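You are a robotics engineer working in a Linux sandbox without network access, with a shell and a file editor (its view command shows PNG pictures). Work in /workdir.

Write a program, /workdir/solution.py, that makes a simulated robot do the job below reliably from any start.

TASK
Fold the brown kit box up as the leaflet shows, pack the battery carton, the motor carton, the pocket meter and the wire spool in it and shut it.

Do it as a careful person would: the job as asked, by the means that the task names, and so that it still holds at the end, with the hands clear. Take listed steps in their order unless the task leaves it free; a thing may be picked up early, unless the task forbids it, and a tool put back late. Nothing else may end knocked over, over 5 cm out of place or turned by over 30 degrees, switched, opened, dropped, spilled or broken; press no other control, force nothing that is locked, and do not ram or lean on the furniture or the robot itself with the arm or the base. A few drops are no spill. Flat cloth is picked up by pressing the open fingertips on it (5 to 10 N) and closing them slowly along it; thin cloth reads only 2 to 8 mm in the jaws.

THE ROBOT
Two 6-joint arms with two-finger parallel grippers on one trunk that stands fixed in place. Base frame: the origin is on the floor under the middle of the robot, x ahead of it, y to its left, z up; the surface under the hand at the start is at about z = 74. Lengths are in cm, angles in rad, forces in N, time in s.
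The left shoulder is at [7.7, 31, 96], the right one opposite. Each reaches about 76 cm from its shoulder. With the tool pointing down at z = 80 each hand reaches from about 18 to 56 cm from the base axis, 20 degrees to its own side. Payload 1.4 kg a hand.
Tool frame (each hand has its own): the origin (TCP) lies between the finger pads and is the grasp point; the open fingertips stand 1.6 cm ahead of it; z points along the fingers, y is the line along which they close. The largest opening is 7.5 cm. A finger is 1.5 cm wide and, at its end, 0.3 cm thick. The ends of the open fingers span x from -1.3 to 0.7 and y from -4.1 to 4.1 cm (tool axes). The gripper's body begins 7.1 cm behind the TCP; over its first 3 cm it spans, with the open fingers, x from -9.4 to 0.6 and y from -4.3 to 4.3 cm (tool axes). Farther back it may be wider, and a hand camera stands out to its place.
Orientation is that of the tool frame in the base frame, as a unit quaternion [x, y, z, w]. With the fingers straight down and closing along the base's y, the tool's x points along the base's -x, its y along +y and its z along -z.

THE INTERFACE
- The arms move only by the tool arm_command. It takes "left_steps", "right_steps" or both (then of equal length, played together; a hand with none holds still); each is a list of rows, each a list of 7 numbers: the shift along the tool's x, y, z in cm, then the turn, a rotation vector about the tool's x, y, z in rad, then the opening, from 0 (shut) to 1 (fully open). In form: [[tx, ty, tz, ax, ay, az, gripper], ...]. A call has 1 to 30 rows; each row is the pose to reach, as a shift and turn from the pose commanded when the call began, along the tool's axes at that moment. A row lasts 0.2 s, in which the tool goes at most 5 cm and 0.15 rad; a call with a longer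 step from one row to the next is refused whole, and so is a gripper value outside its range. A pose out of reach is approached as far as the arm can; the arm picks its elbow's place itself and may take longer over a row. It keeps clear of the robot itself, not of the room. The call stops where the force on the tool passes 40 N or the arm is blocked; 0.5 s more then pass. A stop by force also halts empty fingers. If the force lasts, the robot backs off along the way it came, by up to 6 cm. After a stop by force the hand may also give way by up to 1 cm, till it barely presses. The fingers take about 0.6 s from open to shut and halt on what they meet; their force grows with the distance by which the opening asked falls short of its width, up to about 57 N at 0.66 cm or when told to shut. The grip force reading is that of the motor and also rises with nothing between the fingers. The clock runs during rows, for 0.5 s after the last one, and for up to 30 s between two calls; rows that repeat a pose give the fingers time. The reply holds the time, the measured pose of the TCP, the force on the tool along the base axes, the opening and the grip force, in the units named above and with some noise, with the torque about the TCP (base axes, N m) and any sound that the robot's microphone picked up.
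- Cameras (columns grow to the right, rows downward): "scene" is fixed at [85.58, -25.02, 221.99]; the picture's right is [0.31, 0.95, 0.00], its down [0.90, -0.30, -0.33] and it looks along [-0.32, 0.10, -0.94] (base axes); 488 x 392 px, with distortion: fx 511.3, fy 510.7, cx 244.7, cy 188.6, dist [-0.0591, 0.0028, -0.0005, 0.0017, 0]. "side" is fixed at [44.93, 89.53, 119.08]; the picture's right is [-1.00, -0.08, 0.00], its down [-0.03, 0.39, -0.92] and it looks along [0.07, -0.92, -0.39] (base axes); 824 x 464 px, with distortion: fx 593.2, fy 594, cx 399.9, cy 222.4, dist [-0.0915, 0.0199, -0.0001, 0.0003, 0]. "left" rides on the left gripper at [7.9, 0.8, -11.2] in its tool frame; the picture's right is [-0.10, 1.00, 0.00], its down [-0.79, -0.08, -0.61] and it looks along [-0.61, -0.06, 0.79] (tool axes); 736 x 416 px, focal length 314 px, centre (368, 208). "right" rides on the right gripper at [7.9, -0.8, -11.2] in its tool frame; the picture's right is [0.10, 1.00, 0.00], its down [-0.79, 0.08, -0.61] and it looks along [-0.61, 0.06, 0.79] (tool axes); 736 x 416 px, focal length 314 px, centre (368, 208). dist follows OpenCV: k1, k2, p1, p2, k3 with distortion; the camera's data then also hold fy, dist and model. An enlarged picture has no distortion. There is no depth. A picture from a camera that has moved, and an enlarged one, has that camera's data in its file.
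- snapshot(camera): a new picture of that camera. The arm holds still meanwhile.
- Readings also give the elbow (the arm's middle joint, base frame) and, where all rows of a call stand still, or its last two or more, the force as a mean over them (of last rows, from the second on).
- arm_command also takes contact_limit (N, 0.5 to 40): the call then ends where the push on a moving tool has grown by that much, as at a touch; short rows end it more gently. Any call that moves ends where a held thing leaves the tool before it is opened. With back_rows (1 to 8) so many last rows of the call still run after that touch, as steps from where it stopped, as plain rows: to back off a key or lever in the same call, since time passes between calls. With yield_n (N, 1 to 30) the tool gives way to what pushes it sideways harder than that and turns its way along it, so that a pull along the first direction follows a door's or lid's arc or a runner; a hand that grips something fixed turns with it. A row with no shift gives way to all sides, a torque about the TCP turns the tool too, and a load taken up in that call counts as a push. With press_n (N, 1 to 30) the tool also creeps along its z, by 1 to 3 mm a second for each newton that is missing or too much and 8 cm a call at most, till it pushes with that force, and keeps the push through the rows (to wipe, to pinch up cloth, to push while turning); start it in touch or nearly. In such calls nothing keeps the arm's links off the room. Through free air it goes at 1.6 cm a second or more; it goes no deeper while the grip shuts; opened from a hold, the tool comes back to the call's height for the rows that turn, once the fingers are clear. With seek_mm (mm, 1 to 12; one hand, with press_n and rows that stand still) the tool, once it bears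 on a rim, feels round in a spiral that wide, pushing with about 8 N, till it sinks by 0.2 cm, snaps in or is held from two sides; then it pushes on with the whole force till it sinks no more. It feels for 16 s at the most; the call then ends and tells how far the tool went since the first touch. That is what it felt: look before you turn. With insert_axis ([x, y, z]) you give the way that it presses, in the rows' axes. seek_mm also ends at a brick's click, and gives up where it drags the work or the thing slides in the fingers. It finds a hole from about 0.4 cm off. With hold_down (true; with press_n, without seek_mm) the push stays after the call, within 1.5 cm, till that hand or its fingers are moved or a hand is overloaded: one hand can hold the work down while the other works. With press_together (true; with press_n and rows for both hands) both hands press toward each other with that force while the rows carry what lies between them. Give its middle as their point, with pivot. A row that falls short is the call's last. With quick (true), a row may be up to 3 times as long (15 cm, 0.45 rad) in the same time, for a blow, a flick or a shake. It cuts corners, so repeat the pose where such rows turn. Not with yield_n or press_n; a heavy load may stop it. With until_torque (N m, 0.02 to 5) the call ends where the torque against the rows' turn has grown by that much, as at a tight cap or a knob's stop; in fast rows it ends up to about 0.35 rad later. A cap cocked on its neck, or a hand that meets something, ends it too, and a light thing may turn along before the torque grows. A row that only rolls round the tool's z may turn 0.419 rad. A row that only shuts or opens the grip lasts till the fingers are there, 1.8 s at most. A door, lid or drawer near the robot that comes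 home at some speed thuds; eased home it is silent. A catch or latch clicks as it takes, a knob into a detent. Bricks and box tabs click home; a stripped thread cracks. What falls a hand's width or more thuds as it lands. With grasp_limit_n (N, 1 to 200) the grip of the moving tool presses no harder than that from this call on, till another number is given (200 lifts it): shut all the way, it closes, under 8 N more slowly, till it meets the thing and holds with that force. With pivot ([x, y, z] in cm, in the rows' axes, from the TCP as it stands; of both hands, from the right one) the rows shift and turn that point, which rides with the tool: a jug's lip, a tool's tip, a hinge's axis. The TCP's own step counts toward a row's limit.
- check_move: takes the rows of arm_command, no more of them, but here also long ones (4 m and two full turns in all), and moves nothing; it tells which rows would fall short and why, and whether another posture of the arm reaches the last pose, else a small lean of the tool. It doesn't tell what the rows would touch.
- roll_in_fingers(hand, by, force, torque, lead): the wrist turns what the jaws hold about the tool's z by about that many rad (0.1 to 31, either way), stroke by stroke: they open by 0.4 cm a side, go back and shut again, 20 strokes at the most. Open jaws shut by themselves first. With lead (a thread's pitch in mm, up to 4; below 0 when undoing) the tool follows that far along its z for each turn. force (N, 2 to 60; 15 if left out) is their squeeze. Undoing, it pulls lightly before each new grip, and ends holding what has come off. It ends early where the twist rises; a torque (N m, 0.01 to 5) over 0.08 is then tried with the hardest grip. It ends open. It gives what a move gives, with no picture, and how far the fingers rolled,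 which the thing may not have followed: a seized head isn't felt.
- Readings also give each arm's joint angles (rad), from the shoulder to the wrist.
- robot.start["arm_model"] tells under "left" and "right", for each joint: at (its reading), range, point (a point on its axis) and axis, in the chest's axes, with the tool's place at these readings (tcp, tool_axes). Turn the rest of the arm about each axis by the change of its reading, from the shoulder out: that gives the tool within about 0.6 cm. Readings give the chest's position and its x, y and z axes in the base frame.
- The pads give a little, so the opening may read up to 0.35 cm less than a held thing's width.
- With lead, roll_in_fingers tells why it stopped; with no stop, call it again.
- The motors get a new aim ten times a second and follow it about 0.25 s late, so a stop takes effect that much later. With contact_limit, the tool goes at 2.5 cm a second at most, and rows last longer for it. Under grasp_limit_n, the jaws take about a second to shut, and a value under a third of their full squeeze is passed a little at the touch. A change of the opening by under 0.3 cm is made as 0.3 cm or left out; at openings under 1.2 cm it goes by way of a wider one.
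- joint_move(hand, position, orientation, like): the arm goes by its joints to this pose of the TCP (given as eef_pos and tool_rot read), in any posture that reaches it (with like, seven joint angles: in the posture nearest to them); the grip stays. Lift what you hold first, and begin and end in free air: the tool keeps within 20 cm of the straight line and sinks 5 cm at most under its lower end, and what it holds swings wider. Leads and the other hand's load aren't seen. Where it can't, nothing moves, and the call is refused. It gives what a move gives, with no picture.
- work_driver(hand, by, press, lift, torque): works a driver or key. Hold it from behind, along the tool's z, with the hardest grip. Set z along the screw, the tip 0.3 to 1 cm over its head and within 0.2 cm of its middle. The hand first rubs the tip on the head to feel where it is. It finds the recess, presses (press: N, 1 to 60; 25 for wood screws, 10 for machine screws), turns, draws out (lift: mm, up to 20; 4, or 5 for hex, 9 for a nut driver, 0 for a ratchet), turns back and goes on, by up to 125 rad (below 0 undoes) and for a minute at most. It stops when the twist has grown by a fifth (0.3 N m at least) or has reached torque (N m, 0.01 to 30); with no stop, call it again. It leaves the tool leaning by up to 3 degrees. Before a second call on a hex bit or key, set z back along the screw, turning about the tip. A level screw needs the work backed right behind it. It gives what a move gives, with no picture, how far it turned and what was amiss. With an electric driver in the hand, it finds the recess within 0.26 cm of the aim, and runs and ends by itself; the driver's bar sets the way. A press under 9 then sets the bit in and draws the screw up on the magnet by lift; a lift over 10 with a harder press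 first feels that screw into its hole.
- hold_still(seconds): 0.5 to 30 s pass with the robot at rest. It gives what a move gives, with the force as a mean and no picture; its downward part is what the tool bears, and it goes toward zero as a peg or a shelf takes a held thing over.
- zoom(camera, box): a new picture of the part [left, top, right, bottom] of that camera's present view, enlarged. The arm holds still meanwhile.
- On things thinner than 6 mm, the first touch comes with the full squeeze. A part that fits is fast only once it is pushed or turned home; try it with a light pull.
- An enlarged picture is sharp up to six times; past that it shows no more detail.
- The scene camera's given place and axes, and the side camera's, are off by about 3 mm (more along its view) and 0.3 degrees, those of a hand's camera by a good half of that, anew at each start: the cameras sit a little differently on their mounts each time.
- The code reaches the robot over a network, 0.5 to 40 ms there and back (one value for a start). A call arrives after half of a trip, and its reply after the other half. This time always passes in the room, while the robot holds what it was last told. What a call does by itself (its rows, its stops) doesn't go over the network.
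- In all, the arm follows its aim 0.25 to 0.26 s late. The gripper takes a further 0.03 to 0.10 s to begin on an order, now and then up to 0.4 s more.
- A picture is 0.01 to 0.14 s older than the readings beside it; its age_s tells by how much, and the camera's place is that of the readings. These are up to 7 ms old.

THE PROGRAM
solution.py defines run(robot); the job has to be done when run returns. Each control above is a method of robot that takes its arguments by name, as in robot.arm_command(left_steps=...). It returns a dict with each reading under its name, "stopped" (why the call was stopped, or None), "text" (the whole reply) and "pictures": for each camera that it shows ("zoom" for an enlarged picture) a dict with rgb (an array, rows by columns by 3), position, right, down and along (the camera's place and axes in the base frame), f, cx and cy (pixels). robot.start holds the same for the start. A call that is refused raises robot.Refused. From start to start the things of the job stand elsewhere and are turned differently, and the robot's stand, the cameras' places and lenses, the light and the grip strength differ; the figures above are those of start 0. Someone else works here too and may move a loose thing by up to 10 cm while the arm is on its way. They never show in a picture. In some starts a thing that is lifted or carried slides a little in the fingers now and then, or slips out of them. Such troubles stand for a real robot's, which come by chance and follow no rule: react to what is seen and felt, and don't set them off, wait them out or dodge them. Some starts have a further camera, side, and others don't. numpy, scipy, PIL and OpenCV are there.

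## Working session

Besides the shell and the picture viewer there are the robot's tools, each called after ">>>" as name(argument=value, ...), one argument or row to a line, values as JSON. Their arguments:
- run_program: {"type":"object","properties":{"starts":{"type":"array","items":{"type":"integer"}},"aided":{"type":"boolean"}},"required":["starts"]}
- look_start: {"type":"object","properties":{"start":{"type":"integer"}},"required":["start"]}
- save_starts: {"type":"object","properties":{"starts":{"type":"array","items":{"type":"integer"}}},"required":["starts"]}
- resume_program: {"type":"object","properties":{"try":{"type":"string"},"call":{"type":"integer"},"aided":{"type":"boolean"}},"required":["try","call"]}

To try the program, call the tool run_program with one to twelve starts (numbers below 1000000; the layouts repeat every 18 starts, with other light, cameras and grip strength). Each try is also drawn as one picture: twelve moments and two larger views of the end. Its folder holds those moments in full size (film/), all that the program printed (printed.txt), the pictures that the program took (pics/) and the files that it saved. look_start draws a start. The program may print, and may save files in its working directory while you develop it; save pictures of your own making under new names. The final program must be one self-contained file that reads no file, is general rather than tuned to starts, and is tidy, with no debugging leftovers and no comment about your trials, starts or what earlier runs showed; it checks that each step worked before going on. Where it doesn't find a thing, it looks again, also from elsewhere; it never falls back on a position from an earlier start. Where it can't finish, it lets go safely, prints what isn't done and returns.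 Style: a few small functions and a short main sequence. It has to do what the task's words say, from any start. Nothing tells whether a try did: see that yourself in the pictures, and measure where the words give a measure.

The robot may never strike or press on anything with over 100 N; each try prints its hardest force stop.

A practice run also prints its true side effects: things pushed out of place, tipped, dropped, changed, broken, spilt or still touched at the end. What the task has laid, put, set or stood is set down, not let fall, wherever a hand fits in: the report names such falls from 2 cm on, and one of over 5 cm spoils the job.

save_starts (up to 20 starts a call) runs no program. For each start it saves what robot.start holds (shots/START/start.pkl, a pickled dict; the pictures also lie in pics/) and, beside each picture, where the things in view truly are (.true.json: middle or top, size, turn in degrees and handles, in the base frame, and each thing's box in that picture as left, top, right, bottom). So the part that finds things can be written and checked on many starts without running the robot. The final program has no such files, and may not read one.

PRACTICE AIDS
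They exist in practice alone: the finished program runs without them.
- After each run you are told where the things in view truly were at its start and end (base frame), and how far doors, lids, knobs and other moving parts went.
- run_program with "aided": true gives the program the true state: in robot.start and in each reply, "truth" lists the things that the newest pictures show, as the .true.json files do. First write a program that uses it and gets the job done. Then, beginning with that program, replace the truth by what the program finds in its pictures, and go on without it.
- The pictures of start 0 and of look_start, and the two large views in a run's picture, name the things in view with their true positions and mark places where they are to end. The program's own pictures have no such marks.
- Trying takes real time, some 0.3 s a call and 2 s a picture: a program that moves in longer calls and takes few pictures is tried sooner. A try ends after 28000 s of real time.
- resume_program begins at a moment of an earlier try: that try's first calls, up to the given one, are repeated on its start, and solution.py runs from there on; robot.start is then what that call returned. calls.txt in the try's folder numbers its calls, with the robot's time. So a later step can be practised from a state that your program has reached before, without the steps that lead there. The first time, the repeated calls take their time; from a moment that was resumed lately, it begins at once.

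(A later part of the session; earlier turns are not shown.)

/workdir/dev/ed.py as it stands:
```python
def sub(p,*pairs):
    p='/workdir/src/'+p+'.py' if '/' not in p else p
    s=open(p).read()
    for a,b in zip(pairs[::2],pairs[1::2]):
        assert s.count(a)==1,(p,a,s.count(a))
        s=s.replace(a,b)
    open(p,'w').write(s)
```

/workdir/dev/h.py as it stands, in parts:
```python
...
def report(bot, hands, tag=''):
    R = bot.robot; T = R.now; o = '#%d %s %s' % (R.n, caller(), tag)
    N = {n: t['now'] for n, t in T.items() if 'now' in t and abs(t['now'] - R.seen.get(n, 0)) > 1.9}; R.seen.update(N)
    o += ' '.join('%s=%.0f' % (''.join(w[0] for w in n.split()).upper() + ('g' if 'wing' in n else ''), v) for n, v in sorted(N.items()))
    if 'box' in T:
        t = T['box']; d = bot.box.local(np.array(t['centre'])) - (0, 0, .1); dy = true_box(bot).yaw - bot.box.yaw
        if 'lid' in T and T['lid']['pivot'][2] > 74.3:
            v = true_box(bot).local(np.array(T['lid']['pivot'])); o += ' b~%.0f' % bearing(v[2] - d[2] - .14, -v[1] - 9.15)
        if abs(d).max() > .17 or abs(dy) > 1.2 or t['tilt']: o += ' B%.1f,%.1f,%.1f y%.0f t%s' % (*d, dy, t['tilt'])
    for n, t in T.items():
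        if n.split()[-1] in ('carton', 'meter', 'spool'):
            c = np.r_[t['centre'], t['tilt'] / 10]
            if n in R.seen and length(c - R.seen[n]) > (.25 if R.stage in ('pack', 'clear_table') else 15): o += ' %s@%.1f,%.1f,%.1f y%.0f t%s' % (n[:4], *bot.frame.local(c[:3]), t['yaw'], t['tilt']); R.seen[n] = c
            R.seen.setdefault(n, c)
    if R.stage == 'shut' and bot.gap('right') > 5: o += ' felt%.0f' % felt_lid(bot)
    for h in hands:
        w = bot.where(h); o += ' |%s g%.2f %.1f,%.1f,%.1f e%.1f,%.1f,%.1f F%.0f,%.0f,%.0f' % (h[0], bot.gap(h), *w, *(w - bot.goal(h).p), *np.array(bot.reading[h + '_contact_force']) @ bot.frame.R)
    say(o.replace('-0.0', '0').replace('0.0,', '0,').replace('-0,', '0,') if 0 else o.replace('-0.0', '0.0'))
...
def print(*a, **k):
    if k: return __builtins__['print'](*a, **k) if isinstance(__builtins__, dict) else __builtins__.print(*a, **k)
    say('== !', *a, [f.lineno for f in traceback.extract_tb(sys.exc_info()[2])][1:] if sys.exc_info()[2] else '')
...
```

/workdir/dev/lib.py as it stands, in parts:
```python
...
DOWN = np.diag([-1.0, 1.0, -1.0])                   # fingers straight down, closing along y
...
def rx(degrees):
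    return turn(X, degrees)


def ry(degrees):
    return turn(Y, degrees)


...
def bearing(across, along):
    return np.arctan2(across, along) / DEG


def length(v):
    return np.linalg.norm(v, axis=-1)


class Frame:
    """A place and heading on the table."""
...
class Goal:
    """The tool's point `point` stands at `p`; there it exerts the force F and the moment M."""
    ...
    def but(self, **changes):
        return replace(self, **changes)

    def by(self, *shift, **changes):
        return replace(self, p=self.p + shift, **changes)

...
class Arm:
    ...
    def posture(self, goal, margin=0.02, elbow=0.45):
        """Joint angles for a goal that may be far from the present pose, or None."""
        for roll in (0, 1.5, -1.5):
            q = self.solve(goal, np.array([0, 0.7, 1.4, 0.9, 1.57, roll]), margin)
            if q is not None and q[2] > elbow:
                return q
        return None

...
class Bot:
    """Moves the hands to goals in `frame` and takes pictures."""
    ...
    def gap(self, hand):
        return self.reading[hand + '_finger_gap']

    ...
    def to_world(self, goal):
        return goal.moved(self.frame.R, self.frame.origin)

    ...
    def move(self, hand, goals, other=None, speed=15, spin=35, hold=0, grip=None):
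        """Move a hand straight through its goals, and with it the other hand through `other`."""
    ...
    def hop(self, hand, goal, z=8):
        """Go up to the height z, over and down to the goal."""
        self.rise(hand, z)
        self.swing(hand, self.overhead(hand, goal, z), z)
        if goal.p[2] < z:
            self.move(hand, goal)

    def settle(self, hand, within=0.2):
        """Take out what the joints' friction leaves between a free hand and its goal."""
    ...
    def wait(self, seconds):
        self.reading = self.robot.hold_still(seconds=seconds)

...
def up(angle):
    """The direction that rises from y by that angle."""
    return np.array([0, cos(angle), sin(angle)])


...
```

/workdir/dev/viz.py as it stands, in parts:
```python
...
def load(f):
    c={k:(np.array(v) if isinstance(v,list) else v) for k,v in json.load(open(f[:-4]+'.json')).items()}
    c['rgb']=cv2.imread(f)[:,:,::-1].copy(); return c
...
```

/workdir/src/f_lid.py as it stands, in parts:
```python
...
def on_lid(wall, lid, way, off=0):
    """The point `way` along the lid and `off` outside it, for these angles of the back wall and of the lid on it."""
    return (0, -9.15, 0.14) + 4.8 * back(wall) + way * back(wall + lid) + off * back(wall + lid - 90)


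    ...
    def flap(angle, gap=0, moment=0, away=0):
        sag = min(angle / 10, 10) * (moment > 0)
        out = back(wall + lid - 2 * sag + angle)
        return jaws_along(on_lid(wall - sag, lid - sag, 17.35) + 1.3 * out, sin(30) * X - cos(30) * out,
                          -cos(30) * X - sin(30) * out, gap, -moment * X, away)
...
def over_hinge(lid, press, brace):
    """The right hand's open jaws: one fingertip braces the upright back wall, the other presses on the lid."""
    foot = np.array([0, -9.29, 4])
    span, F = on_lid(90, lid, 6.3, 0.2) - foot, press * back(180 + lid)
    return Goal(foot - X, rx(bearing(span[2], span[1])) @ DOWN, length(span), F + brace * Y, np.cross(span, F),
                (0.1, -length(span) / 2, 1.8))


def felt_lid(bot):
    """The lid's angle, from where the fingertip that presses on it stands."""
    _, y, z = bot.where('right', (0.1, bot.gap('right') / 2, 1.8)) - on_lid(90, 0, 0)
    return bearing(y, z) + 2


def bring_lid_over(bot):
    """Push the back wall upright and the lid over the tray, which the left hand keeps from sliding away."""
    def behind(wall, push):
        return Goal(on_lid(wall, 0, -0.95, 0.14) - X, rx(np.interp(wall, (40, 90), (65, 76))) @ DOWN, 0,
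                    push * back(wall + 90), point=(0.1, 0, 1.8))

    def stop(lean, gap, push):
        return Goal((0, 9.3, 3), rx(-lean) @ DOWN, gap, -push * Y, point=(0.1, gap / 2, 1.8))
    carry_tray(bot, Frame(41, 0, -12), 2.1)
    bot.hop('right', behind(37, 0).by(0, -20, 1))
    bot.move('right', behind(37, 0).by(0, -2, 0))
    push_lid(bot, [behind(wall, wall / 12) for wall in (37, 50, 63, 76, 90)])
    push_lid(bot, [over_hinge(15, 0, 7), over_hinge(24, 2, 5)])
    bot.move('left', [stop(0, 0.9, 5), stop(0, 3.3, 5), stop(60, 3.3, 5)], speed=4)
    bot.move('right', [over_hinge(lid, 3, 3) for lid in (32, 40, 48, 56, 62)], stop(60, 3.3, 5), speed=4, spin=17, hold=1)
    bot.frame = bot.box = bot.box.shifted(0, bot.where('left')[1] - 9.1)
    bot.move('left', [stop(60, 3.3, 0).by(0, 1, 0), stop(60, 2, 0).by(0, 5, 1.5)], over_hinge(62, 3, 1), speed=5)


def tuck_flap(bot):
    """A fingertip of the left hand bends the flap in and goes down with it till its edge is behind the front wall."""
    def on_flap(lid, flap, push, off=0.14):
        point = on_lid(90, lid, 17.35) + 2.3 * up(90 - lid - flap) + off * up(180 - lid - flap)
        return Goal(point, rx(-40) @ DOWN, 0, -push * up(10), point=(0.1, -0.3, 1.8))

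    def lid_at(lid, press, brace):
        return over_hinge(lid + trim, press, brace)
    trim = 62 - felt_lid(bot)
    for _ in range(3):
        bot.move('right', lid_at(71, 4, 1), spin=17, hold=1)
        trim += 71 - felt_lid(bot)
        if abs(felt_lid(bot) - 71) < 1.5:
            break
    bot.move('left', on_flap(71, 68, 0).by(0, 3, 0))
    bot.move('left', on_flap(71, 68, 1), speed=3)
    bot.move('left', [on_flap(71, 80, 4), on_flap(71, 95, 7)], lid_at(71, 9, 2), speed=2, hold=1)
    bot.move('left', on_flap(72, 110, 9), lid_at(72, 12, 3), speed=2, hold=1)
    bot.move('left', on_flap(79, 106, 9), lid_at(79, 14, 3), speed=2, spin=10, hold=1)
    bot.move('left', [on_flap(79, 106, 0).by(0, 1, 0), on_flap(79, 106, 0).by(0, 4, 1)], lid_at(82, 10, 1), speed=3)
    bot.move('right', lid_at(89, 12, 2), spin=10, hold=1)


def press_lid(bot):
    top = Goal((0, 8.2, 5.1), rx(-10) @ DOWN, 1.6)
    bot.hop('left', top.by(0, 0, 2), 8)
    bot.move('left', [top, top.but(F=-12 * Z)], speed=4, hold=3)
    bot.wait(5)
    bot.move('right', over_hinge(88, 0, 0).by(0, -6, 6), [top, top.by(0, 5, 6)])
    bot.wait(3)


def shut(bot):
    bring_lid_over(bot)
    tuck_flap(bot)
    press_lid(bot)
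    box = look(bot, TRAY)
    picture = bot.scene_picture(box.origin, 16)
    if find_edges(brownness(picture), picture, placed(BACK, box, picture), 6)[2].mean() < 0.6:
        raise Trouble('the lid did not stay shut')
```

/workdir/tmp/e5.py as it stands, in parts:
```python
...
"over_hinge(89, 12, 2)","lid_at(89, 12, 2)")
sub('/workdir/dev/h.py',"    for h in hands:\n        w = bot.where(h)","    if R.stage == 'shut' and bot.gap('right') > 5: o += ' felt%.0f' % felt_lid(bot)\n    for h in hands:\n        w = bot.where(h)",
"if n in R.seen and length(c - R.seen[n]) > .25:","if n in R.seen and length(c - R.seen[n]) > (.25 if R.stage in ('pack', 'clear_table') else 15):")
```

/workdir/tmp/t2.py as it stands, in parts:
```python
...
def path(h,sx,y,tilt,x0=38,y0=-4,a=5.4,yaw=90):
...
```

```bash
cd /workdir; ./S 099_start39 shut 1 32 190; echo; ./S 099_start42 shut 1 32 190
```

```text
== shut call 511 t=0
#513 clamp:1262  |l g3.38 0,8.8,6.7 e0,0,0.2 F-3,2,1
#514 clamp:1262  |l g3.38 0.2,8.8,3.1 e0.2,0,0.1 F2,-1,2
#515 clamp:1263 IW=94 B0,-0.2,0 |l g0.89 0.2,8.7,3.1 e0.2,-0.1,0.1 F1,-1,1
#516 carry_tray:1273  B0,-0.2,0.1 |l g0.89 0.1,8.7,3.2 e0.1,-0.1,-0.2 F0,1,-1
#517 carry_tray:1275  B-0.1,0.4,0 batt@3.4,-2.7,1.1 y168 t0 moto@-3.1,-2.5,1.4 y168 t0 pock@3.5,3.7,1.3 y168 t0 wire@-3.6,4.0,1.3 y-5 t0 |l g0.89 -0.1,9.4,2.8 e-0.1,0.6,-0.2 F-7,2,9
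#518 bring_lid_ov:1425  b~29 B-0.1,0.4,0 |r g00 -1.1,-32.4,7.9 e-0.1,-0.1,-0.1 F0,0,0
#519 bring_lid_ov:1425  b~29 B-0.1,0.4,0 |r g00 -1.1,-32.4,3.3 e-0.1,-0.1,0 F-3,2,3
#520 bring_lid_ov:1426 BW=32 b~32 B-0.1,0.4,0 |r g00 -1.0,-14.4,2.4 e0,-0.1,0 F4,-1,-4
#521 push_lid:1286 BW=90 b~89 B-0.1,0.4,0 |r g00 -0.9,-8.6,4.8 e0.1,0.7,0.8 F0,-3,4 |l g0.90 0,8.9,2.8 e0,0.1,-0.2 F2,5,12
#522 push_lid:1286 L=21 b~91 B-0.1,0.4,0 |r g7.27 -1.2,-8.7,4.0 e-0.2,0.6,0 F1,-1,-2 |l g0.90 0,9.0,2.7 e0,0.2,-0.3 F4,4,13
#523 bring_lid_ov:1429 LBE=92 WT=85 b~91 batt@3.5,-3.0,1.1 y168 t0 moto@-3.2,-2.9,1.4 y167 t0 pock@3.5,3.4,1.3 y168 t0 wire@-3.5,3.7,1.3 y-5 t0 |l g3.34 0.2,9.1,3.3 e0.2,-0.2,0.3 F2,3,-2
#524 bring_lid_ov:1430 L=61 b~91 |r g6.98 -1.0,-8.9,3.9 e0,0.4,-0.1 F2,-3,0 |l g3.34 0.2,9.1,3.2 e0.2,-0.2,0.2 F-1,3,1
#525 bring_lid_ov:1431  b~91 |l g1.93 0.1,14.2,4.7 e0.1,-0.1,0.2 F-2,0,0 |r g6.97 -1.1,-9.0,3.8 e-0.1,0.3,-0.2 F0,-1,2
#526 tuck_flap:1439 L=70 b~91 |r g6.97 -1.1,-9.1,3.8 e-0.1,0.2,-0.2 F-1,-2,2
#527 tuck_flap:1440  b~91 |l g00 0,11.8,8.7 e0,-0.1,-0.2 F-1,0,-1
#528 tuck_flap:1441 LF=69 b~91 |l g00 0,8.8,8.8 e0,0,-0.2 F2,1,0
#529 tuck_flap:1442 BW=87 LBE=89 L=81 LF=66 b~87 |l g00 -0.6,5.7,9.3 e-0.6,-2.3,0.9 F-3,0,0 |r g6.97 -1.0,-9.2,3.1 e0,0.1,-0.9 F0,-1,2
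#530 tuck_flap:1443 BW=90 LF=59 b~89 |l g00 -0.5,4.5,9.2 e-0.5,-2.9,1.2 F-1,0,1 |r g6.98 -1.1,-9.0,2.6 e-0.1,0.3,-1.4 F0,-2,4
#531 tuck_flap:1444 L=86 LF=41 b~91 |l g00 -0.7,4.7,7.2 e-0.7,-3.1,1.3 F0,0,1 |r g6.68 -1.1,-9.3,3.0 e-0.1,0,-1.0 F-1,-4,8
#532 tuck_flap:1445 LBE=91 LF=39 b~91 |l g00 0.1,11.6,7.1 e0.1,-0.3,0.1 F5,1,-2 |r g6.69 -1.0,-9.4,3.2 e0,-0.1,-0.8 F-1,-2,6
#533 tuck_flap:1446 LF=36 b~89 B-0.1,0.2,0 |r g6.68 -1.0,-9.5,3.9 e0,-0.2,-0.1 F1,-4,12
#534 press_lid:1451  b~91 B-0.1,0.2,0 |l g00 -0.1,11.9,7.7 e-0.1,-0.2,-0.3 F0,0,-2
#535 press_lid:1451  b~91 B-0.1,0.2,0 |l g1.47 -0.1,8.2,7.7 e-0.1,0,-0.3 F-1,0,-0
#536 press_lid:1451  b~91 B-0.1,0.2,0 |l g1.47 0.3,8.1,7.5 e0.3,-0.1,0.4 F-2,1,1
#537 press_lid:1452 LF=23 b~91 B-0.1,0.2,0 |l g1.46 0.2,8.2,5.2 e0.2,0,0.1 F3,0,12
#538 press_lid:1453 wait LF=16 b~91 B-0.1,0.2,0
#539 press_lid:1454 BW=59 L=56 RBE=89 b~59 B-0.1,0.2,0 |r g6.68 -0.9,-15.0,9.7 e0.1,0.3,-0.3 F7,4,0 |l g1.47 -0.2,13.2,10.8 e-0.2,0,-0.3 F-1,0,-2
#540 press_lid:1455 wait  b~59 B-0.1,0.2,0
== ! shut: the lid did not stay shut [1465]
#546 clamp:1262  b~53 |l g3.27 -0.1,8.9,6.7 e-0.1,0.1,0.2 F-2,2,0
#547 clamp:1262  |l g3.27 0,8.9,3.3 e0,0.1,0.3 F0,0,1

== shut call 492 t=0
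#494 clamp:1262  |l g3.38 0,8.7,6.5 e0,-0.1,0 F-1,1,0
#495 clamp:1262  |l g3.38 0.1,8.4,2.9 e0.1,-0.4,-0.1 F-2,1,2
#496 clamp:1263 IW=92 WT=88 B-0.1,-0.4,0 batt@3.2,-3.5,1.1 y1 t0 |l g0.88 0.2,8.6,2.9 e0.2,-0.2,-0.1 F-1,0,1
#497 carry_tray:1273  B-0.1,-0.4,0.1 |l g0.88 0.1,8.5,3.0 e0.1,-0.3,-0.4 F-1,0,-1
#498 carry_tray:1275  B-0.2,0.3,0 batt@3.1,-2.7,1.1 y-11 t0 moto@-3.0,-2.9,1.4 y-12 t0 pock@3.3,3.9,1.3 y169 t0 wire@-3.7,3.5,1.3 y-57 t0 |l g0.88 0,9.3,2.8 e0,0.5,-0.2 F-4,1,9
#499 bring_lid_ov:1425  b~27 B-0.2,0.3,0 |r g00 -1.2,-32.7,8.1 e-0.2,-0.4,0.1 F-1,0,0
#500 bring_lid_ov:1425  b~27 B-0.2,0.3,0 |r g00 -1.2,-32.7,3.4 e-0.2,-0.4,0.1 F-2,1,2
#501 bring_lid_ov:1426 BW=31 b~31 B-0.2,0.3,0 |r g00 -1.3,-14.8,2.0 e-0.3,-0.5,-0.4 F3,-2,-5
#502 push_lid:1286 BW=87 b~86 B-0.2,0.3,0 |r g00 -1.0,-9.2,3.9 e0,0.1,-0.1 F1,-3,3 |l g0.88 -0.1,8.9,2.7 e-0.1,0.1,-0.3 F2,5,14
#503 push_lid:1286 BW=91 L=25 b~90 B-0.2,0.3,0 |r g7.23 -1.3,-9.0,3.6 e-0.3,0.3,-0.4 F3,0,-5 |l g0.88 -0.1,9.0,2.7 e-0.1,0.2,-0.3 F2,3,13
#504 bring_lid_ov:1429  b~91 B-0.2,0.2,0 |l g3.33 -0.1,9.0,3.1 e-0.1,-0.3,0.1 F-6,2,2
#505 bring_lid_ov:1430 L=66 b~91 batt@3.0,-3.0,1.1 y-11 t0 pock@3.4,3.5,1.3 y168 t0 wire@-3.6,3.2,1.3 y-58 t0 |r g6.94 -1.3,-9.2,3.5 e-0.3,0.1,-0.5 F-2,-3,2 |l g3.30 -0.1,8.9,3.1 e-0.1,-0.4,
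#506 bring_lid_ov:1431  b~91 |l g2.00 0.1,14.1,4.8 e0.1,-0.2,0.3 F-2,-2,1 |r g6.94 -1.3,-9.2,3.4 e-0.3,0.1,-0.6 F0,-2,2
#507 tuck_flap:1439 L=78 b~91 |r g6.94 -1.2,-9.3,3.2 e-0.2,0,-0.8 F-1,-1,2
#508 tuck_flap:1440  b~91 |l g00 -0.1,11.6,8.7 e-0.1,-0.3,-0.2 F-1,1,-2
#509 tuck_flap:1441  b~91 |l g00 0,8.4,8.8 e0,-0.5,-0.1 F4,0,-1
#510 tuck_flap:1442 L=84 LF=56 b~91 |l g00 -0.5,5.5,8.8 e-0.5,-2.4,0.4 F-1,0,0 |r g6.94 -1.3,-9.3,2.7 e-0.3,0,-1.3 F0,-1,4
#511 tuck_flap:1443 LF=47 b~91 |l g00 -0.6,4.3,9.0 e-0.6,-3.1,1.0 F-1,0,1 |r g6.94 -1.3,-9.3,2.5 e-0.3,0,-1.5 F-1,-4,6
#512 tuck_flap:1444 L=86 LF=37 b~91 B-0.1,0.3,0 pock@3.3,3.8,1.3 y168 t0 wire@-3.7,3.5,1.3 y-58 t0 |l g00 -0.6,4.5,7.0 e-0.6,-3.4,1.0 F0,0,0 |r g6.66 -1.2,-9.2,3.0 e-0.2,0.1,-1.0 F-1,-4,10
#513 tuck_flap:1445  b~91 B-0.1,0.3,0 |l g00 -0.1,11.5,6.7 e-0.1,-0.3,-0.3 F-6,-2,0 |r g6.66 -1.2,-9.3,3.3 e-0.2,0,-0.7 F-2,-3,10
#514 tuck_flap:1446 LF=33 b~91 B-0.1,0.3,0 |r g6.66 -1.3,-9.4,4.0 e-0.3,-0.1,0 F-1,-4,14
#515 press_lid:1451  b~91 B-0.1,0.3,0 |l g00 -0.1,11.9,7.7 e-0.1,-0.1,-0.3 F-8,-1,0
#516 press_lid:1451 LF=30 b~91 B-0.1,0.3,0 |l g1.51 -0.1,8.1,7.6 e-0.1,-0.1,-0.4 F1,0,-1
#517 press_lid:1451  b~91 B-0.1,0.3,0 |l g1.51 0,7.9,7.1 e0,-0.3,0 F3,-1,0
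#518 press_lid:1452 L=89 LF=4 b~91 B-0.1,0.3,0 batt@3.1,-2.7,1.1 y-11 t0 |l g1.48 0.2,8.0,5.2 e0.2,-0.2,0.1 F1,0,12
#519 press_lid:1453 wait  b~91 B-0.1,0.3,0
#520 press_lid:1454 BW=66 LBE=88 L=58 RBE=89 b~67 B-0.1,0.3,0 |r g6.66 -1.1,-15.4,9.6 e-0.1,-0.1,-0.4 F6,4,-1 |l g1.51 -0.1,12.7,10.8 e-0.1,-0.5,-0.3 F-5,0,-2
#521 press_lid:1455 wait BW=58 b~58 B-0.1,0.3,0
== ! shut: the lid did not stay shut [1465]
#527 clamp:1262 L=55 b~54 |l g3.41 0,8.6,6.6 e0,-0.2,0.1 F-2,2,1
#528 clamp:1262  |l g3.41 0.2,8.5,3.2 e0.2,-0.3,0.2 F-4,1,1
```

```bash
cd /workdir; cp src/f_lid.py dev/f_lid_v100.py; python3 - <<'E'
import re
s=open('src/f_lid.py').read()
a=s.index('def felt_lid'); b=s.index('def bring_lid_over')
s=s[:a]+s[b:]
a=s.index('def tuck_flap'); b=s.index('def shut(bot)')
s=s[:a]+'''def over_flap(lid, flap, press=2, push=0):
    """The left hand's open jaws astride the lid's end: one fingertip on the lid, the other on the flap."""
    top = on_lid(90, lid, 14.85, 0.14)
    span = on_lid(90, lid, 17.35) + 2.7 * up(90 - lid - flap) + 0.14 * up(180 - lid - flap) - top
    return Goal(top, rx(bearing(span[2], span[1])) @ DOWN, length(span), -press * Z - push * Y,
                np.cross(span, -push * Y), (0.1, -length(span) / 2, 1.8))


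def tuck_flap(bot):
    """Pinch the flap in, go down till its edge is behind the front wall, and press the lid home."""
    bot.hop('left', over_flap(54, 60, 0), 16.5)
    bot.settle('left')
    bot.move('left', [over_flap(63, 50, 1), over_flap(71, 45)], over_hinge(56, 0, 2), speed=4, hold=1)
    bot.move('left', [over_flap(71, flap, 2, push) for flap, push in ((60, 0), (72, 1), (84, 2))], over_hinge(56, 0, 4), spin=12, grip=200)
    bot.move('left', [over_flap(71, flap, 2, 2) for flap in (96, 110)], spin=12, hold=2)
    bot.move('left', [over_flap(76, 110, 3, 2), over_flap(81, 110, 4, 2)], speed=2, hold=1)
    bot.move('left', over_flap(82, 15, 4), over_hinge(56, 0, 2), spin=23)
    bot.move('left', [over_flap(87, 10, 5), over_flap(91, 10, 9)], speed=3)
    bot.wait(5)
    bot.move('right', over_hinge(56, 0, 0).by(0, -6, 6), [over_flap(91, 10, 0), over_flap(91, 10, 0).by(0, 2, 5)])
    bot.wait(3)


'''+s[b:]
s=s.replace("    press_lid(bot)\n","")
open('src/f_lid.py','w').write(s)
h=open('dev/h.py').read()
h=h.replace("    if R.stage == 'shut' and bot.gap('right') > 5: o += ' felt%.0f' % felt_lid(bot)\n","")
open('dev/h.py','w').write(h)
E
ONCE=1 ./B none 099 shut
```

```text
099_start36 None
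099_start39 511
099_start40 None
099_start42 492
099_start41 None
099_start45 494
```

>>> resume_program(
  try="099_start45",
  call=494,
  aided=true,
)

```text
start 45: the program ran to its end; ended at 1008 s after 16 calls; force stops 0; side effects: kit box lid is still touched; picture: runs/101_start45/film.png
truly, at the start (base frame, cm): brown kit box middle [50.0, -6.9, 74.1], turned -176.0 degrees; battery carton middle [59.3, 39.2, 74.8], turned 123.0 degrees; brown kit box inside top [50.0, -7.0, 74.3], turned -176.0 degrees; motor carton middle [35.0, 23.3, 75.1], turned -31.0 degrees; pocket meter middle [57.6, 18.9, 75.0], turned 28.0 degrees; wire spool middle [45.3, 21.3, 75.0], turned 89.0 degrees; brown kit box right side middle [39.0, -7.6, 74.1], turned to 0.0 degrees (shut 90.0, open 0.0); brown kit box right front ear middle [38.2, 4.1, 74.1], turned to -0.0 degrees (shut 90.0, open 0.0); brown kit box right back ear middle [39.8, -19.1, 74.1], turned to 0.0 degrees (shut 90.0, open 0.0); brown kit box inner wall middle [48.9, 10.1, 74.1], turned to 0.0 degrees (shut 90.0, open 0.0); brown kit box wall top middle [49.1, 7.4, 74.1], turned to -0.0 degrees (shut 90.0, open 0.0); brown kit box front wall middle [49.2, 4.7, 74.1], turned to -0.0 degrees (shut 90.0, open 0.0); brown kit box back wall middle [50.8, -18.4, 74.1], turned to -0.0 degrees (shut 90.0, open 0.0); brown kit box right lid wing middle [41.5, -30.4, 74.1], turned to 0.0 degrees (shut 90.0, open 0.0); brown kit box left front ear middle [60.3, 5.6, 74.1], turned to -0.0 degrees (shut 90.0, open 0.0); brown kit box lid middle [51.5, -29.4, 74.1], turned to 0.0 degrees (shut 90.0, open 0.0)
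truly, at the end (base frame, cm): brown kit box middle [40.6, 0.0, 74.1], turned 168.0 degrees; battery carton middle [43.5, -3.8, 75.1], turned 169.0 degrees; brown kit box inside top [40.6, -0.2, 74.3], turned 168.0 degrees; motor carton middle [36.6, -2.6, 75.4], turned -11.0 degrees; pocket meter middle [44.6, 2.5, 75.3], turned -11.0 degrees; wire spool middle [38.0, 3.7, 75.3], turned 117.0 degrees; brown kit box back wall middle [38.8, -9.0, 76.6], turned to 90.6 degrees (shut 90.0, open 0.0); brown kit box right back ear middle [33.0, -7.3, 76.6], turned to 92.2 degrees (shut 90.0, open 0.0); brown kit box lid middle [40.4, -1.0, 82.1], turned to 67.9 degrees (shut 90.0, open 0.0); brown kit box left back ear middle [44.7, -9.8, 76.6], turned to 91.7 degrees (shut 90.0, open 0.0); brown kit box lid flap middle [42.3, 8.2, 83.9], turned to 66.8 degrees (shut 90.0, open 0.0); brown kit box right lid wing middle [32.5, 1.6, 80.5], turned to 87.3 degrees (shut 90.0, open 0.0); brown kit box right side middle [32.1, 1.7, 76.6], turned to 89.2 degrees (shut 90.0, open 0.0); brown kit box left lid wing middle [48.7, -1.8, 80.5], turned to 87.2 degrees (shut 90.0, open 0.0); brown kit box left side middle [49.1, -1.8, 76.6], turned to 89.1 degrees (shut 90.0, open 0.0); brown kit box wall top middle [42.4, 8.7, 79.0], turned to 86.9 degrees (shut 90.0, open 0.0)
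truly, parts that move: brown kit box right side turns from 90 (shut) to 0 (open) degrees: 0 at the start, 0 to 89.3 on the way, 89.2 at the end; brown kit box right front ear turns from 90 (shut) to 0 (open) degrees: -0 at the start, -0 to 90 on the way, 89.6 at the end; brown kit box right back ear turns from 90 (shut) to 0 (open) degrees: 0 at the start, 0 to 92.3 on the way, 92.2 at the end; brown kit box inner wall turns from 90 (shut) to 0 (open) degrees: 0 at the start, 0 to 92.7 on the way, 92.3 at the end; brown kit box wall top turns from 90 (shut) to 0 (open) degrees: -0 at the start, -0 to 89.2 on the way, 86.9 at the end; brown kit box front wall turns from 90 (shut) to 0 (open) degrees: -0 at the start, -0 to 90.5 on the way, 89.4 at the end; brown kit box back wall turns from 90 (shut) to 0 (open) degrees: -0 at the start, -0 to 90.6 on the way, 90.6 at the end; brown kit box right lid wing turns from 90 (shut) to 0 (open) degrees: 0 at the start, 0 to 87.3 on the way, 87.3 at the end
```

```bash
cd /workdir; ./S 101_start45 shut 10 30 220
```

```text
#504 push_lid:1286 BW=77 L=13 b~77 B0.2,0.4,0 |r g00 -1.2,-9.3,3.8 e-0.2,0,-0.2 F-1,-4,3 |l g0.89 0.2,9.1,2.9 e0.2,0.3,-0.1 F3,5,13
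#505 push_lid:1286 BW=90 L=21 b~91 B0.2,0.4,0 |r g7.24 -1.4,-9.3,3.6 e-0.4,0,-0.4 F0,0,-4 |l g0.89 0.2,9.1,2.9 e0.2,0.3,-0.1 F1,5,14
#506 bring_lid_ov:1429 L=28 b~91 B0.1,-0.3,0 |l g3.27 0,8.8,3.4 e0,-0.5,0.4 F7,5,-1
#507 bring_lid_ov:1430 L=68 b~91 B0.1,-0.3,0 |r g6.91 -1.4,-9.4,3.4 e-0.4,-0.1,-0.6 F-1,-3,2 |l g3.27 0,8.8,3.3 e0,-0.5,0.3 F0,3,-0
#508 bring_lid_ov:1432  b~91 |l g1.97 0.2,14.3,4.7 e0.2,0,0.2 F-4,-2,0 |r g6.94 -1.3,-9.3,3.4 e-0.3,0,-0.6 F-1,-1,1
#509 tuck_flap:1445 LLWg=87 b~91 |l g1.97 0,13.8,16.2 e0,0,-0.3 F-1,-2,-2
#510 tuck_flap:1445  b~91 |l g4.46 -4.4,5.1,16.3 e0.1,0.1,-0.2 F2,0,0
== FAIL shut Trouble('the left hand cannot reach [41.5  2.4 87.8]') run
    step(bot) if ONCE else attempt(bot, step)
    ~~~~^^^^^
  File "solution.py", line 1460, in shut
    tuck_flap(bot)
    ~~~~~~~~~^^^^^
  File "solution.py", line 1445, in tuck_flap
    bot.hop('left', over_flap(54, 60, 0), 16.5)
    ~~~~~~~^^^^^^^^^^^^^^^^^^^^^^^^^^^^^^^^^^^^
  File "solution.py", line 351, in hop
    self.move(hand, goal)
    ~~~~~~~~~^^^^^^^^^^^^
  File "solution.py", line 270, in move
    paths = {hand: self.line(hand, goals, speed, spin)}
                   ~~~~~~~~~^^^^^^^^^^^^^^^^^^^^^^^^^^
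  File "solution.py", line 263, in line
    raise Trouble(f'the {hand} hand cannot reach {goal.p.round(1)}')
<run_path>.Trouble: the left hand cannot reach [41.5  2.4 87.8]
 [('shut', 1460), ('tuck_flap', 1445), ('hop', 351), ('move', 270), ('line', 263)]
== END BW=91 FW=89 IW=92 LBE=92 LFE=90 LLWg=87 LS=89 L=68 LF=67 RBE=92 RFE=90 RLWg=87 RS=89 WT=87
```

```bash
cd /workdir; cat dev/dry2.py | head -60; cat > tmp/r1.py <<'E'
import sys,pickle; sys.path.insert(0,'dev')
from lib import *
np.set_printoptions(precision=2,suppress=True)
st=pickle.load(open('runs/099_start45/stages.pkl','rb'))['start']
class R: start=st
bot=Bot(R); bot.frame=Frame(41,0,-12)
print(bot.arms['left'].limits.T)
for tilt in (0,-12,-20,-28):
  print('tilt',tilt)
  for lid,flap,dz in ((54,60,3),(54,60,0),(63,50,0),(71,45,0),(71,110,0),(81,110,0),(82,15,0),(91,10,0),(91,10,5)):
    g=over_flap(lid,flap).by(0,0,dz); g=g.but(R=g.R@ry(tilt))
    q=bot.arms['left'].posture(bot.to_world(g))
    print(lid,flap,None if q is None else q, g.R[:,2])
E
python3 tmp/r1.py
```

```text
"""kinematic dry run of the fold steps: dry2.py FIRST LAST [x0 ...]"""
import sys,pickle,json,time,traceback,glob;sys.path.insert(0,'/workdir/dev')
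import lib,dry
from lib import *
class R: Refused=ValueError
GAP={'roll_front_over':.86,'clamp':.86,'carry_tray':.86,'pinch_side':4.5}
def gap(s,h):
    for f in traceback.extract_stack()[::-1]:
        if f.name in GAP: return GAP[f.name]
    return .25
LOG={}
class A:
    def __init__(s,a,h): s.fk=a.actual;s.h=h
def play(s,paths,grip=None,jolts=2):
    f=[x for x in traceback.extract_stack() if x.filename.endswith('lib.py') and x.name not in('move','swing','hop','rise','park','look','settle','take')][-1];L=LOG.setdefault(f.name,[99,9,'',99,'',0])
    for stage in zip(*paths.values()):
        for h,(q,g) in zip(paths,stage):
            a=s.arms[h];a.q,a.goal,a.sent=q,g,q;c=a.command(q,g);m=np.minimum(np.minimum(q,c)-a.limits[:,0],a.limits[:,1]-np.maximum(q,c));m[2]=min(m[2],c[2]-.3)
            if m.min()<L[1]: L[1:3]=m.min(),'%s J%d:%d'%(h[0],m.argmin()+1,f.lineno)
        G=dry.gaps(*[dry.spheres(A(a,h),a.q,a.goal.gap/7.5) for h,a in s.arms.items()])
        if G[0]<L[0]: L[0]=G[0];L[4]=f.lineno
        if min(G[1:3])<L[3]: L[3]=min(G[1:3]);L[5]=f.lineno
Bot.play=play;Bot.gap=gap;Bot.wait=lambda s,t:None;Bot.joints=lambda s,h:s.arms[h].q
def fb(bot,edges): bot.frame=bot.box;return bot.box
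lib.keep_at=lambda b,p:(b.park(),fb(b,0))
lib.find_box=fb;lib.bring_within_reach=lambda b:fb(b,0)
STEPS=[s for s,_ in STEPS];names=[s.__name__ for s in STEPS];lib.attempt=lambda b,s,*a:s(b,*a);Bot.check=lambda *a:None;lib.find_lid=lambda b:(37,10);Bot.scene_picture=lambda *a:(_ for _ in ()).throw(Trouble('pic'))
for x in map(float,sys.argv[3:] or (35,39)):
    r=R();r.start=pickle.load(open('/workdir/shots/17/start.pkl','rb'));bot=Bot(r);bot.heard='click click';bot.box=bot.workplace=Frame(min(x,39.5),-8,0);bot.outpost=Frame(x,-8,0);LOG.clear()
    for h,a in bot.arms.items(): a.goal=Goal(TABLE.world(PARK[h]),DOWN,OPEN);a.q=a.posture(a.goal)
    for st in STEPS[names.index(sys.argv[1]):names.index(sys.argv[2])+1]:
        if st.__name__=='pack': continue
        try: st(bot)
        except Trouble as e:
            print(x,st.__name__,e,[(f.name,f.lineno) for f in traceback.extract_tb(e.__traceback__)][1:-1])
            for h,a in bot.arms.items(): a.goal=Goal(TABLE.world(PARK[h]),DOWN,OPEN);a.q=a.posture(a.goal)
    print(x,'; '.join('%s %s%s%s'%(k,'arm%.1f:%s '%(v[0],v[4]) if v[0]<2 else '','lim%.2f %s '%(v[1],v[2]) if v[1]<.15 else '','plate%.1f:%d'%(v[3],v[5]) if v[3]<2.5 else '') for k,v in LOG.items() if v[0]<2 or v[1]<.15 or v[3]<2.5))
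[[-2.58 -1.54  0.03 -1.54  0.03 -2.06]
 [ 3.02  2.06  3.05  1.54  3.11  2.06]]
tilt 0
54 60 None [ 0.    0.08 -1.  ]
54 60 [0.6  0.97 0.73 1.47 1.65 0.39] [ 0.    0.08 -1.  ]
63 50 [0.55 0.89 0.95 1.3  1.59 0.34] [ 0.    0.02 -1.  ]
71 45 [0.5  0.85 1.12 1.15 1.5  0.29] [ 0.   -0.08 -1.  ]
71 110 [0.31 0.82 1.38 0.87 0.9  0.12] [ 0.   -0.63 -0.78]
81 110 [0.25 0.91 1.42 0.77 0.72 0.05] [ 0.   -0.75 -0.66]
82 15 [0.51 0.89 1.15 1.11 1.57 0.3 ] [ 0.  0. -1.]
91 10 [0.47 0.89 1.26 0.96 1.47 0.26] [ 0.   -0.11 -0.99]
91 10 [0.47 0.83 1.16 1.12 1.47 0.26] [ 0.   -0.11 -0.99]
tilt -12
54 60 [0.63 0.68 1.1  1.2  1.73 0.4 ] [ 0.21  0.08 -0.97]
54 60 [0.63 0.69 1.21 1.08 1.73 0.4 ] [ 0.21  0.08 -0.97]
63 50 [0.58 0.65 1.36 0.94 1.66 0.36] [ 0.21  0.02 -0.98]
71 45 [0.52 0.63 1.49 0.8  1.56 0.32] [ 0.21 -0.07 -0.98]
71 110 [0.31 0.61 1.74 0.45 0.94 0.28] [ 0.21 -0.61 -0.76]
81 110 [0.24 0.72 1.8  0.28 0.75 0.28] [ 0.21 -0.74 -0.64]
82 15 [0.54 0.67 1.51 0.76 1.64 0.32] [ 0.21  0.   -0.98]
91 10 [0.49 0.69 1.61 0.61 1.53 0.29] [ 0.21 -0.11 -0.97]
91 10 [0.49 0.61 1.53 0.77 1.53 0.29] [ 0.21 -0.11 -0.97]
tilt -20
54 60 [0.66 0.53 1.35 0.97 1.79 0.4 ] [ 0.34  0.08 -0.94]
54 60 [0.66 0.55 1.45 0.86 1.79 0.4 ] [ 0.34  0.08 -0.94]
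63 50 [0.6  0.52 1.58 0.72 1.72 0.37] [ 0.34  0.02 -0.94]
71 45 [0.54 0.5  1.7  0.58 1.61 0.34] [ 0.34 -0.07 -0.94]
71 110 [0.32 0.51 1.94 0.19 0.99 0.39] [ 0.34 -0.59 -0.73]
81 110 [ 0.24  0.63  2.01 -0.02  0.8   0.41] [ 0.34 -0.71 -0.62]
82 15 [0.56 0.56 1.72 0.53 1.69 0.33] [ 0.34  0.   -0.94]
91 10 [0.51 0.58 1.81 0.38 1.57 0.32] [ 0.34 -0.1  -0.93]
91 10 [0.51 0.49 1.73 0.55 1.57 0.32] [ 0.34 -0.1  -0.93]
tilt -28
54 60 [0.69 0.41 1.57 0.75 1.86 0.4 ] [ 0.47  0.07 -0.88]
54 60 [0.69 0.43 1.66 0.64 1.86 0.4 ] [ 0.47  0.07 -0.88]
63 50 [0.63 0.41 1.78 0.51 1.78 0.37] [ 0.47  0.02 -0.88]
71 45 [0.57 0.4  1.89 0.37 1.67 0.35] [ 0.47 -0.07 -0.88]
71 110 [ 0.33  0.43  2.13 -0.07  1.06  0.48] [ 0.47 -0.55 -0.69]
81 110 [ 0.26  0.57  2.19 -0.32  0.87  0.54] [ 0.47 -0.67 -0.58]
82 15 [0.58 0.46 1.91 0.31 1.75 0.33] [ 0.47  0.   -0.88]
91 10 [0.53 0.5  2.   0.15 1.63 0.33] [ 0.47 -0.1  -0.88]
91 10 [0.53 0.39 1.92 0.33 1.63 0.33] [ 0.47 -0.1  -0.88]
```

```bash
cd /workdir; python3 - <<'E'
import sys; sys.path.insert(0,'dev')
from ed import sub
sub('f_lid',"return Goal(top, rx(bearing(span[2], span[1])) @ DOWN, length(span), -press * Z - push * Y,\n                np.cross(span, -push * Y), (0.1, -length(span) / 2, 1.8))",
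"return Goal(top, rx(bearing(span[2], span[1])) @ ry(-14) @ DOWN, length(span), -press * Z - push * Y,\n                np.cross(span, -push * Y), (0.4, -length(span) / 2, 1.8))")
E
./B final; python3 dev/dry2.py shut shut 39; ONCE=1 ./B none 099 shut
```

```text
39.0 shut pic [('shut', 1462), ('<lambda>', 27)]
39.0 tuck_flap lim0.12 l J4:1445 
099_start36 None
099_start39 511
099_start40 None
099_start42 492
099_start41 None
099_start45 494
```

>>> resume_program(
  try="099_start45",
  call=494,
  aided=true,
)

```text
start 45: the program ran to its end; ended at 1041 s after 30 calls; force stops 0; side effects: none; picture: runs/102_start45/film.png
truly, at the start (base frame, cm): brown kit box middle [50.0, -6.9, 74.1], turned -176.0 degrees; battery carton middle [59.3, 39.2, 74.8], turned 123.0 degrees; brown kit box inside top [50.0, -7.0, 74.3], turned -176.0 degrees; motor carton middle [35.0, 23.3, 75.1], turned -31.0 degrees; pocket meter middle [57.6, 18.9, 75.0], turned 28.0 degrees; wire spool middle [45.3, 21.3, 75.0], turned 89.0 degrees; brown kit box right side middle [39.0, -7.6, 74.1], turned to 0.0 degrees (shut 90.0, open 0.0); brown kit box right front ear middle [38.2, 4.1, 74.1], turned to -0.0 degrees (shut 90.0, open 0.0); brown kit box right back ear middle [39.8, -19.1, 74.1], turned to 0.0 degrees (shut 90.0, open 0.0); brown kit box inner wall middle [48.9, 10.1, 74.1], turned to 0.0 degrees (shut 90.0, open 0.0); brown kit box wall top middle [49.1, 7.4, 74.1], turned to -0.0 degrees (shut 90.0, open 0.0); brown kit box front wall middle [49.2, 4.7, 74.1], turned to -0.0 degrees (shut 90.0, open 0.0); brown kit box back wall middle [50.8, -18.4, 74.1], turned to -0.0 degrees (shut 90.0, open 0.0); brown kit box right lid wing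 middle [41.5, -30.4, 74.1], turned to 0.0 degrees (shut 90.0, open 0.0); brown kit box left front ear middle [60.3, 5.6, 74.1], turned to -0.0 degrees (shut 90.0, open 0.0); brown kit box lid middle [51.5, -29.4, 74.1], turned to 0.0 degrees (shut 90.0, open 0.0)
truly, at the end (base frame, cm): brown kit box middle [40.7, 1.3, 74.1], turned 168.0 degrees; battery carton middle [43.6, -2.6, 75.1], turned 169.0 degrees; brown kit box inside top [40.6, 1.1, 74.3], turned 168.0 degrees; motor carton middle [36.7, -1.4, 75.4], turned -11.0 degrees; pocket meter middle [44.7, 3.8, 75.3], turned -11.0 degrees; wire spool middle [38.0, 5.0, 75.3], turned 117.0 degrees
truly, parts that move: brown kit box right side turns from 90 (shut) to 0 (open) degrees: 0 at the start, 0 to 89.5 on the way, 89.5 at the end; brown kit box right front ear turns from 90 (shut) to 0 (open) degrees: -0 at the start, -0 to 90 on the way, 89.6 at the end; brown kit box right back ear turns from 90 (shut) to 0 (open) degrees: 0 at the start, 0 to 92.3 on the way, 90.5 at the end; brown kit box inner wall turns from 90 (shut) to 0 (open) degrees: 0 at the start, 0 to 92.8 on the way, 92.1 at the end; brown kit box wall top turns from 90 (shut) to 0 (open) degrees: -0 at the start, -0 to 89.2 on the way, 87 at the end; brown kit box front wall turns from 90 (shut) to 0 (open) degrees: -0 at the start, -0 to 90.5 on the way, 89.4 at the end; brown kit box back wall turns from 90 (shut) to 0 (open) degrees: -0 at the start, -0 to 90.6 on the way, 88.9 at the end; brown kit box right lid wing turns from 90 (shut) to 0 (open) degrees: 0 at the start, 0 to 87.8 on the way, 87.8 at the end
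```

```bash
cd /workdir; ./S 102_start45 shut 14 30 220
```

```text
#508 bring_lid_ov:1432  b~91 |l g1.97 0.2,14.2,4.8 e0.2,-0.1,0.3 F-3,-1,0 |r g6.99 -1.4,-9.2,3.5 e-0.4,0.1,-0.5 F0,-1,0
#509 tuck_flap:1445 LLWg=87 b~91 |l g1.97 -0.1,13.7,16.3 e-0.1,-0.1,-0.2 F-2,-1,-3
#510 tuck_flap:1445  b~91 |l g4.46 0,2.9,16.3 e0,0.1,-0.2 F0,1,0
#511 tuck_flap:1445  b~91 |l g4.46 0,2.8,14.0 e0,0.1,0.2 F4,-2,2
#512 tuck_flap:1447 L=72 b~91 |l g4.78 -0.2,4.9,9.4 e-0.2,0,-0.6 F1,-1,0 |r g6.99 -1.4,-9.2,3.7 e-0.4,0.1,-0.3 F0,0,-2
#513 tuck_flap:1448 LF=82 b~89 B0.1,0.3,0 y1 t0 |l g4.19 -0.3,5.0,9.3 e-0.3,0.1,-0.6 F3,2,1 |r g6.99 -1.3,-8.7,3.9 e-0.3,0.5,-0.1 F0,0,-1
#514 tuck_flap:1449 LF=101 b~89 B0.1,0.3,0 |l g3.32 -0.2,5.3,9.4 e-0.2,0.5,-0.5 F0,2,2
#515 tuck_flap:1450 L=82 b~89 B0.1,0.3,0 |l g3.13 -0.2,5.9,7.3 e-0.2,0.4,-0.1 F-2,2,6
#516 tuck_flap:1451 BW=87 L=87 LF=90 RBE=89 b~86 B-0.2,1.3,0 |l g5.18 -0.4,5.8,6.5 e-0.4,0.2,-0.6 F-2,0,0 |r g6.99 -1.2,-9.1,3.7 e-0.2,0.2,-0.3 F1,0,1
#517 tuck_flap:1452 BW=89 L=93 LF=87 b~88 B-0.2,1.3,0 |l g5.18 -0.5,6.2,4.4 e-0.5,0.5,-0.5 F1,-1,11
#518 tuck_flap:1453 wait  b~88 B-0.1,1.3,0
#519 tuck_flap:1454  b~88 B-0.1,1.3,0 |r g6.99 -1.5,-15.7,9.4 e-0.5,-0.4,-0.6 F0,1,-1 |l g5.18 -0.1,7.6,9.5 e-0.1,-0.1,-0.3 F0,-1,-1
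#520 tuck_flap:1455 wait  b~88 B-0.1,1.3,0
== DONE call 524 t=0
== END BW=89 FW=89 IW=92 LBE=91 LFE=90 LLWg=88 LS=90 L=93 LF=87 RBE=90 RFE=90 RLWg=88 RS=90 WT=87
```

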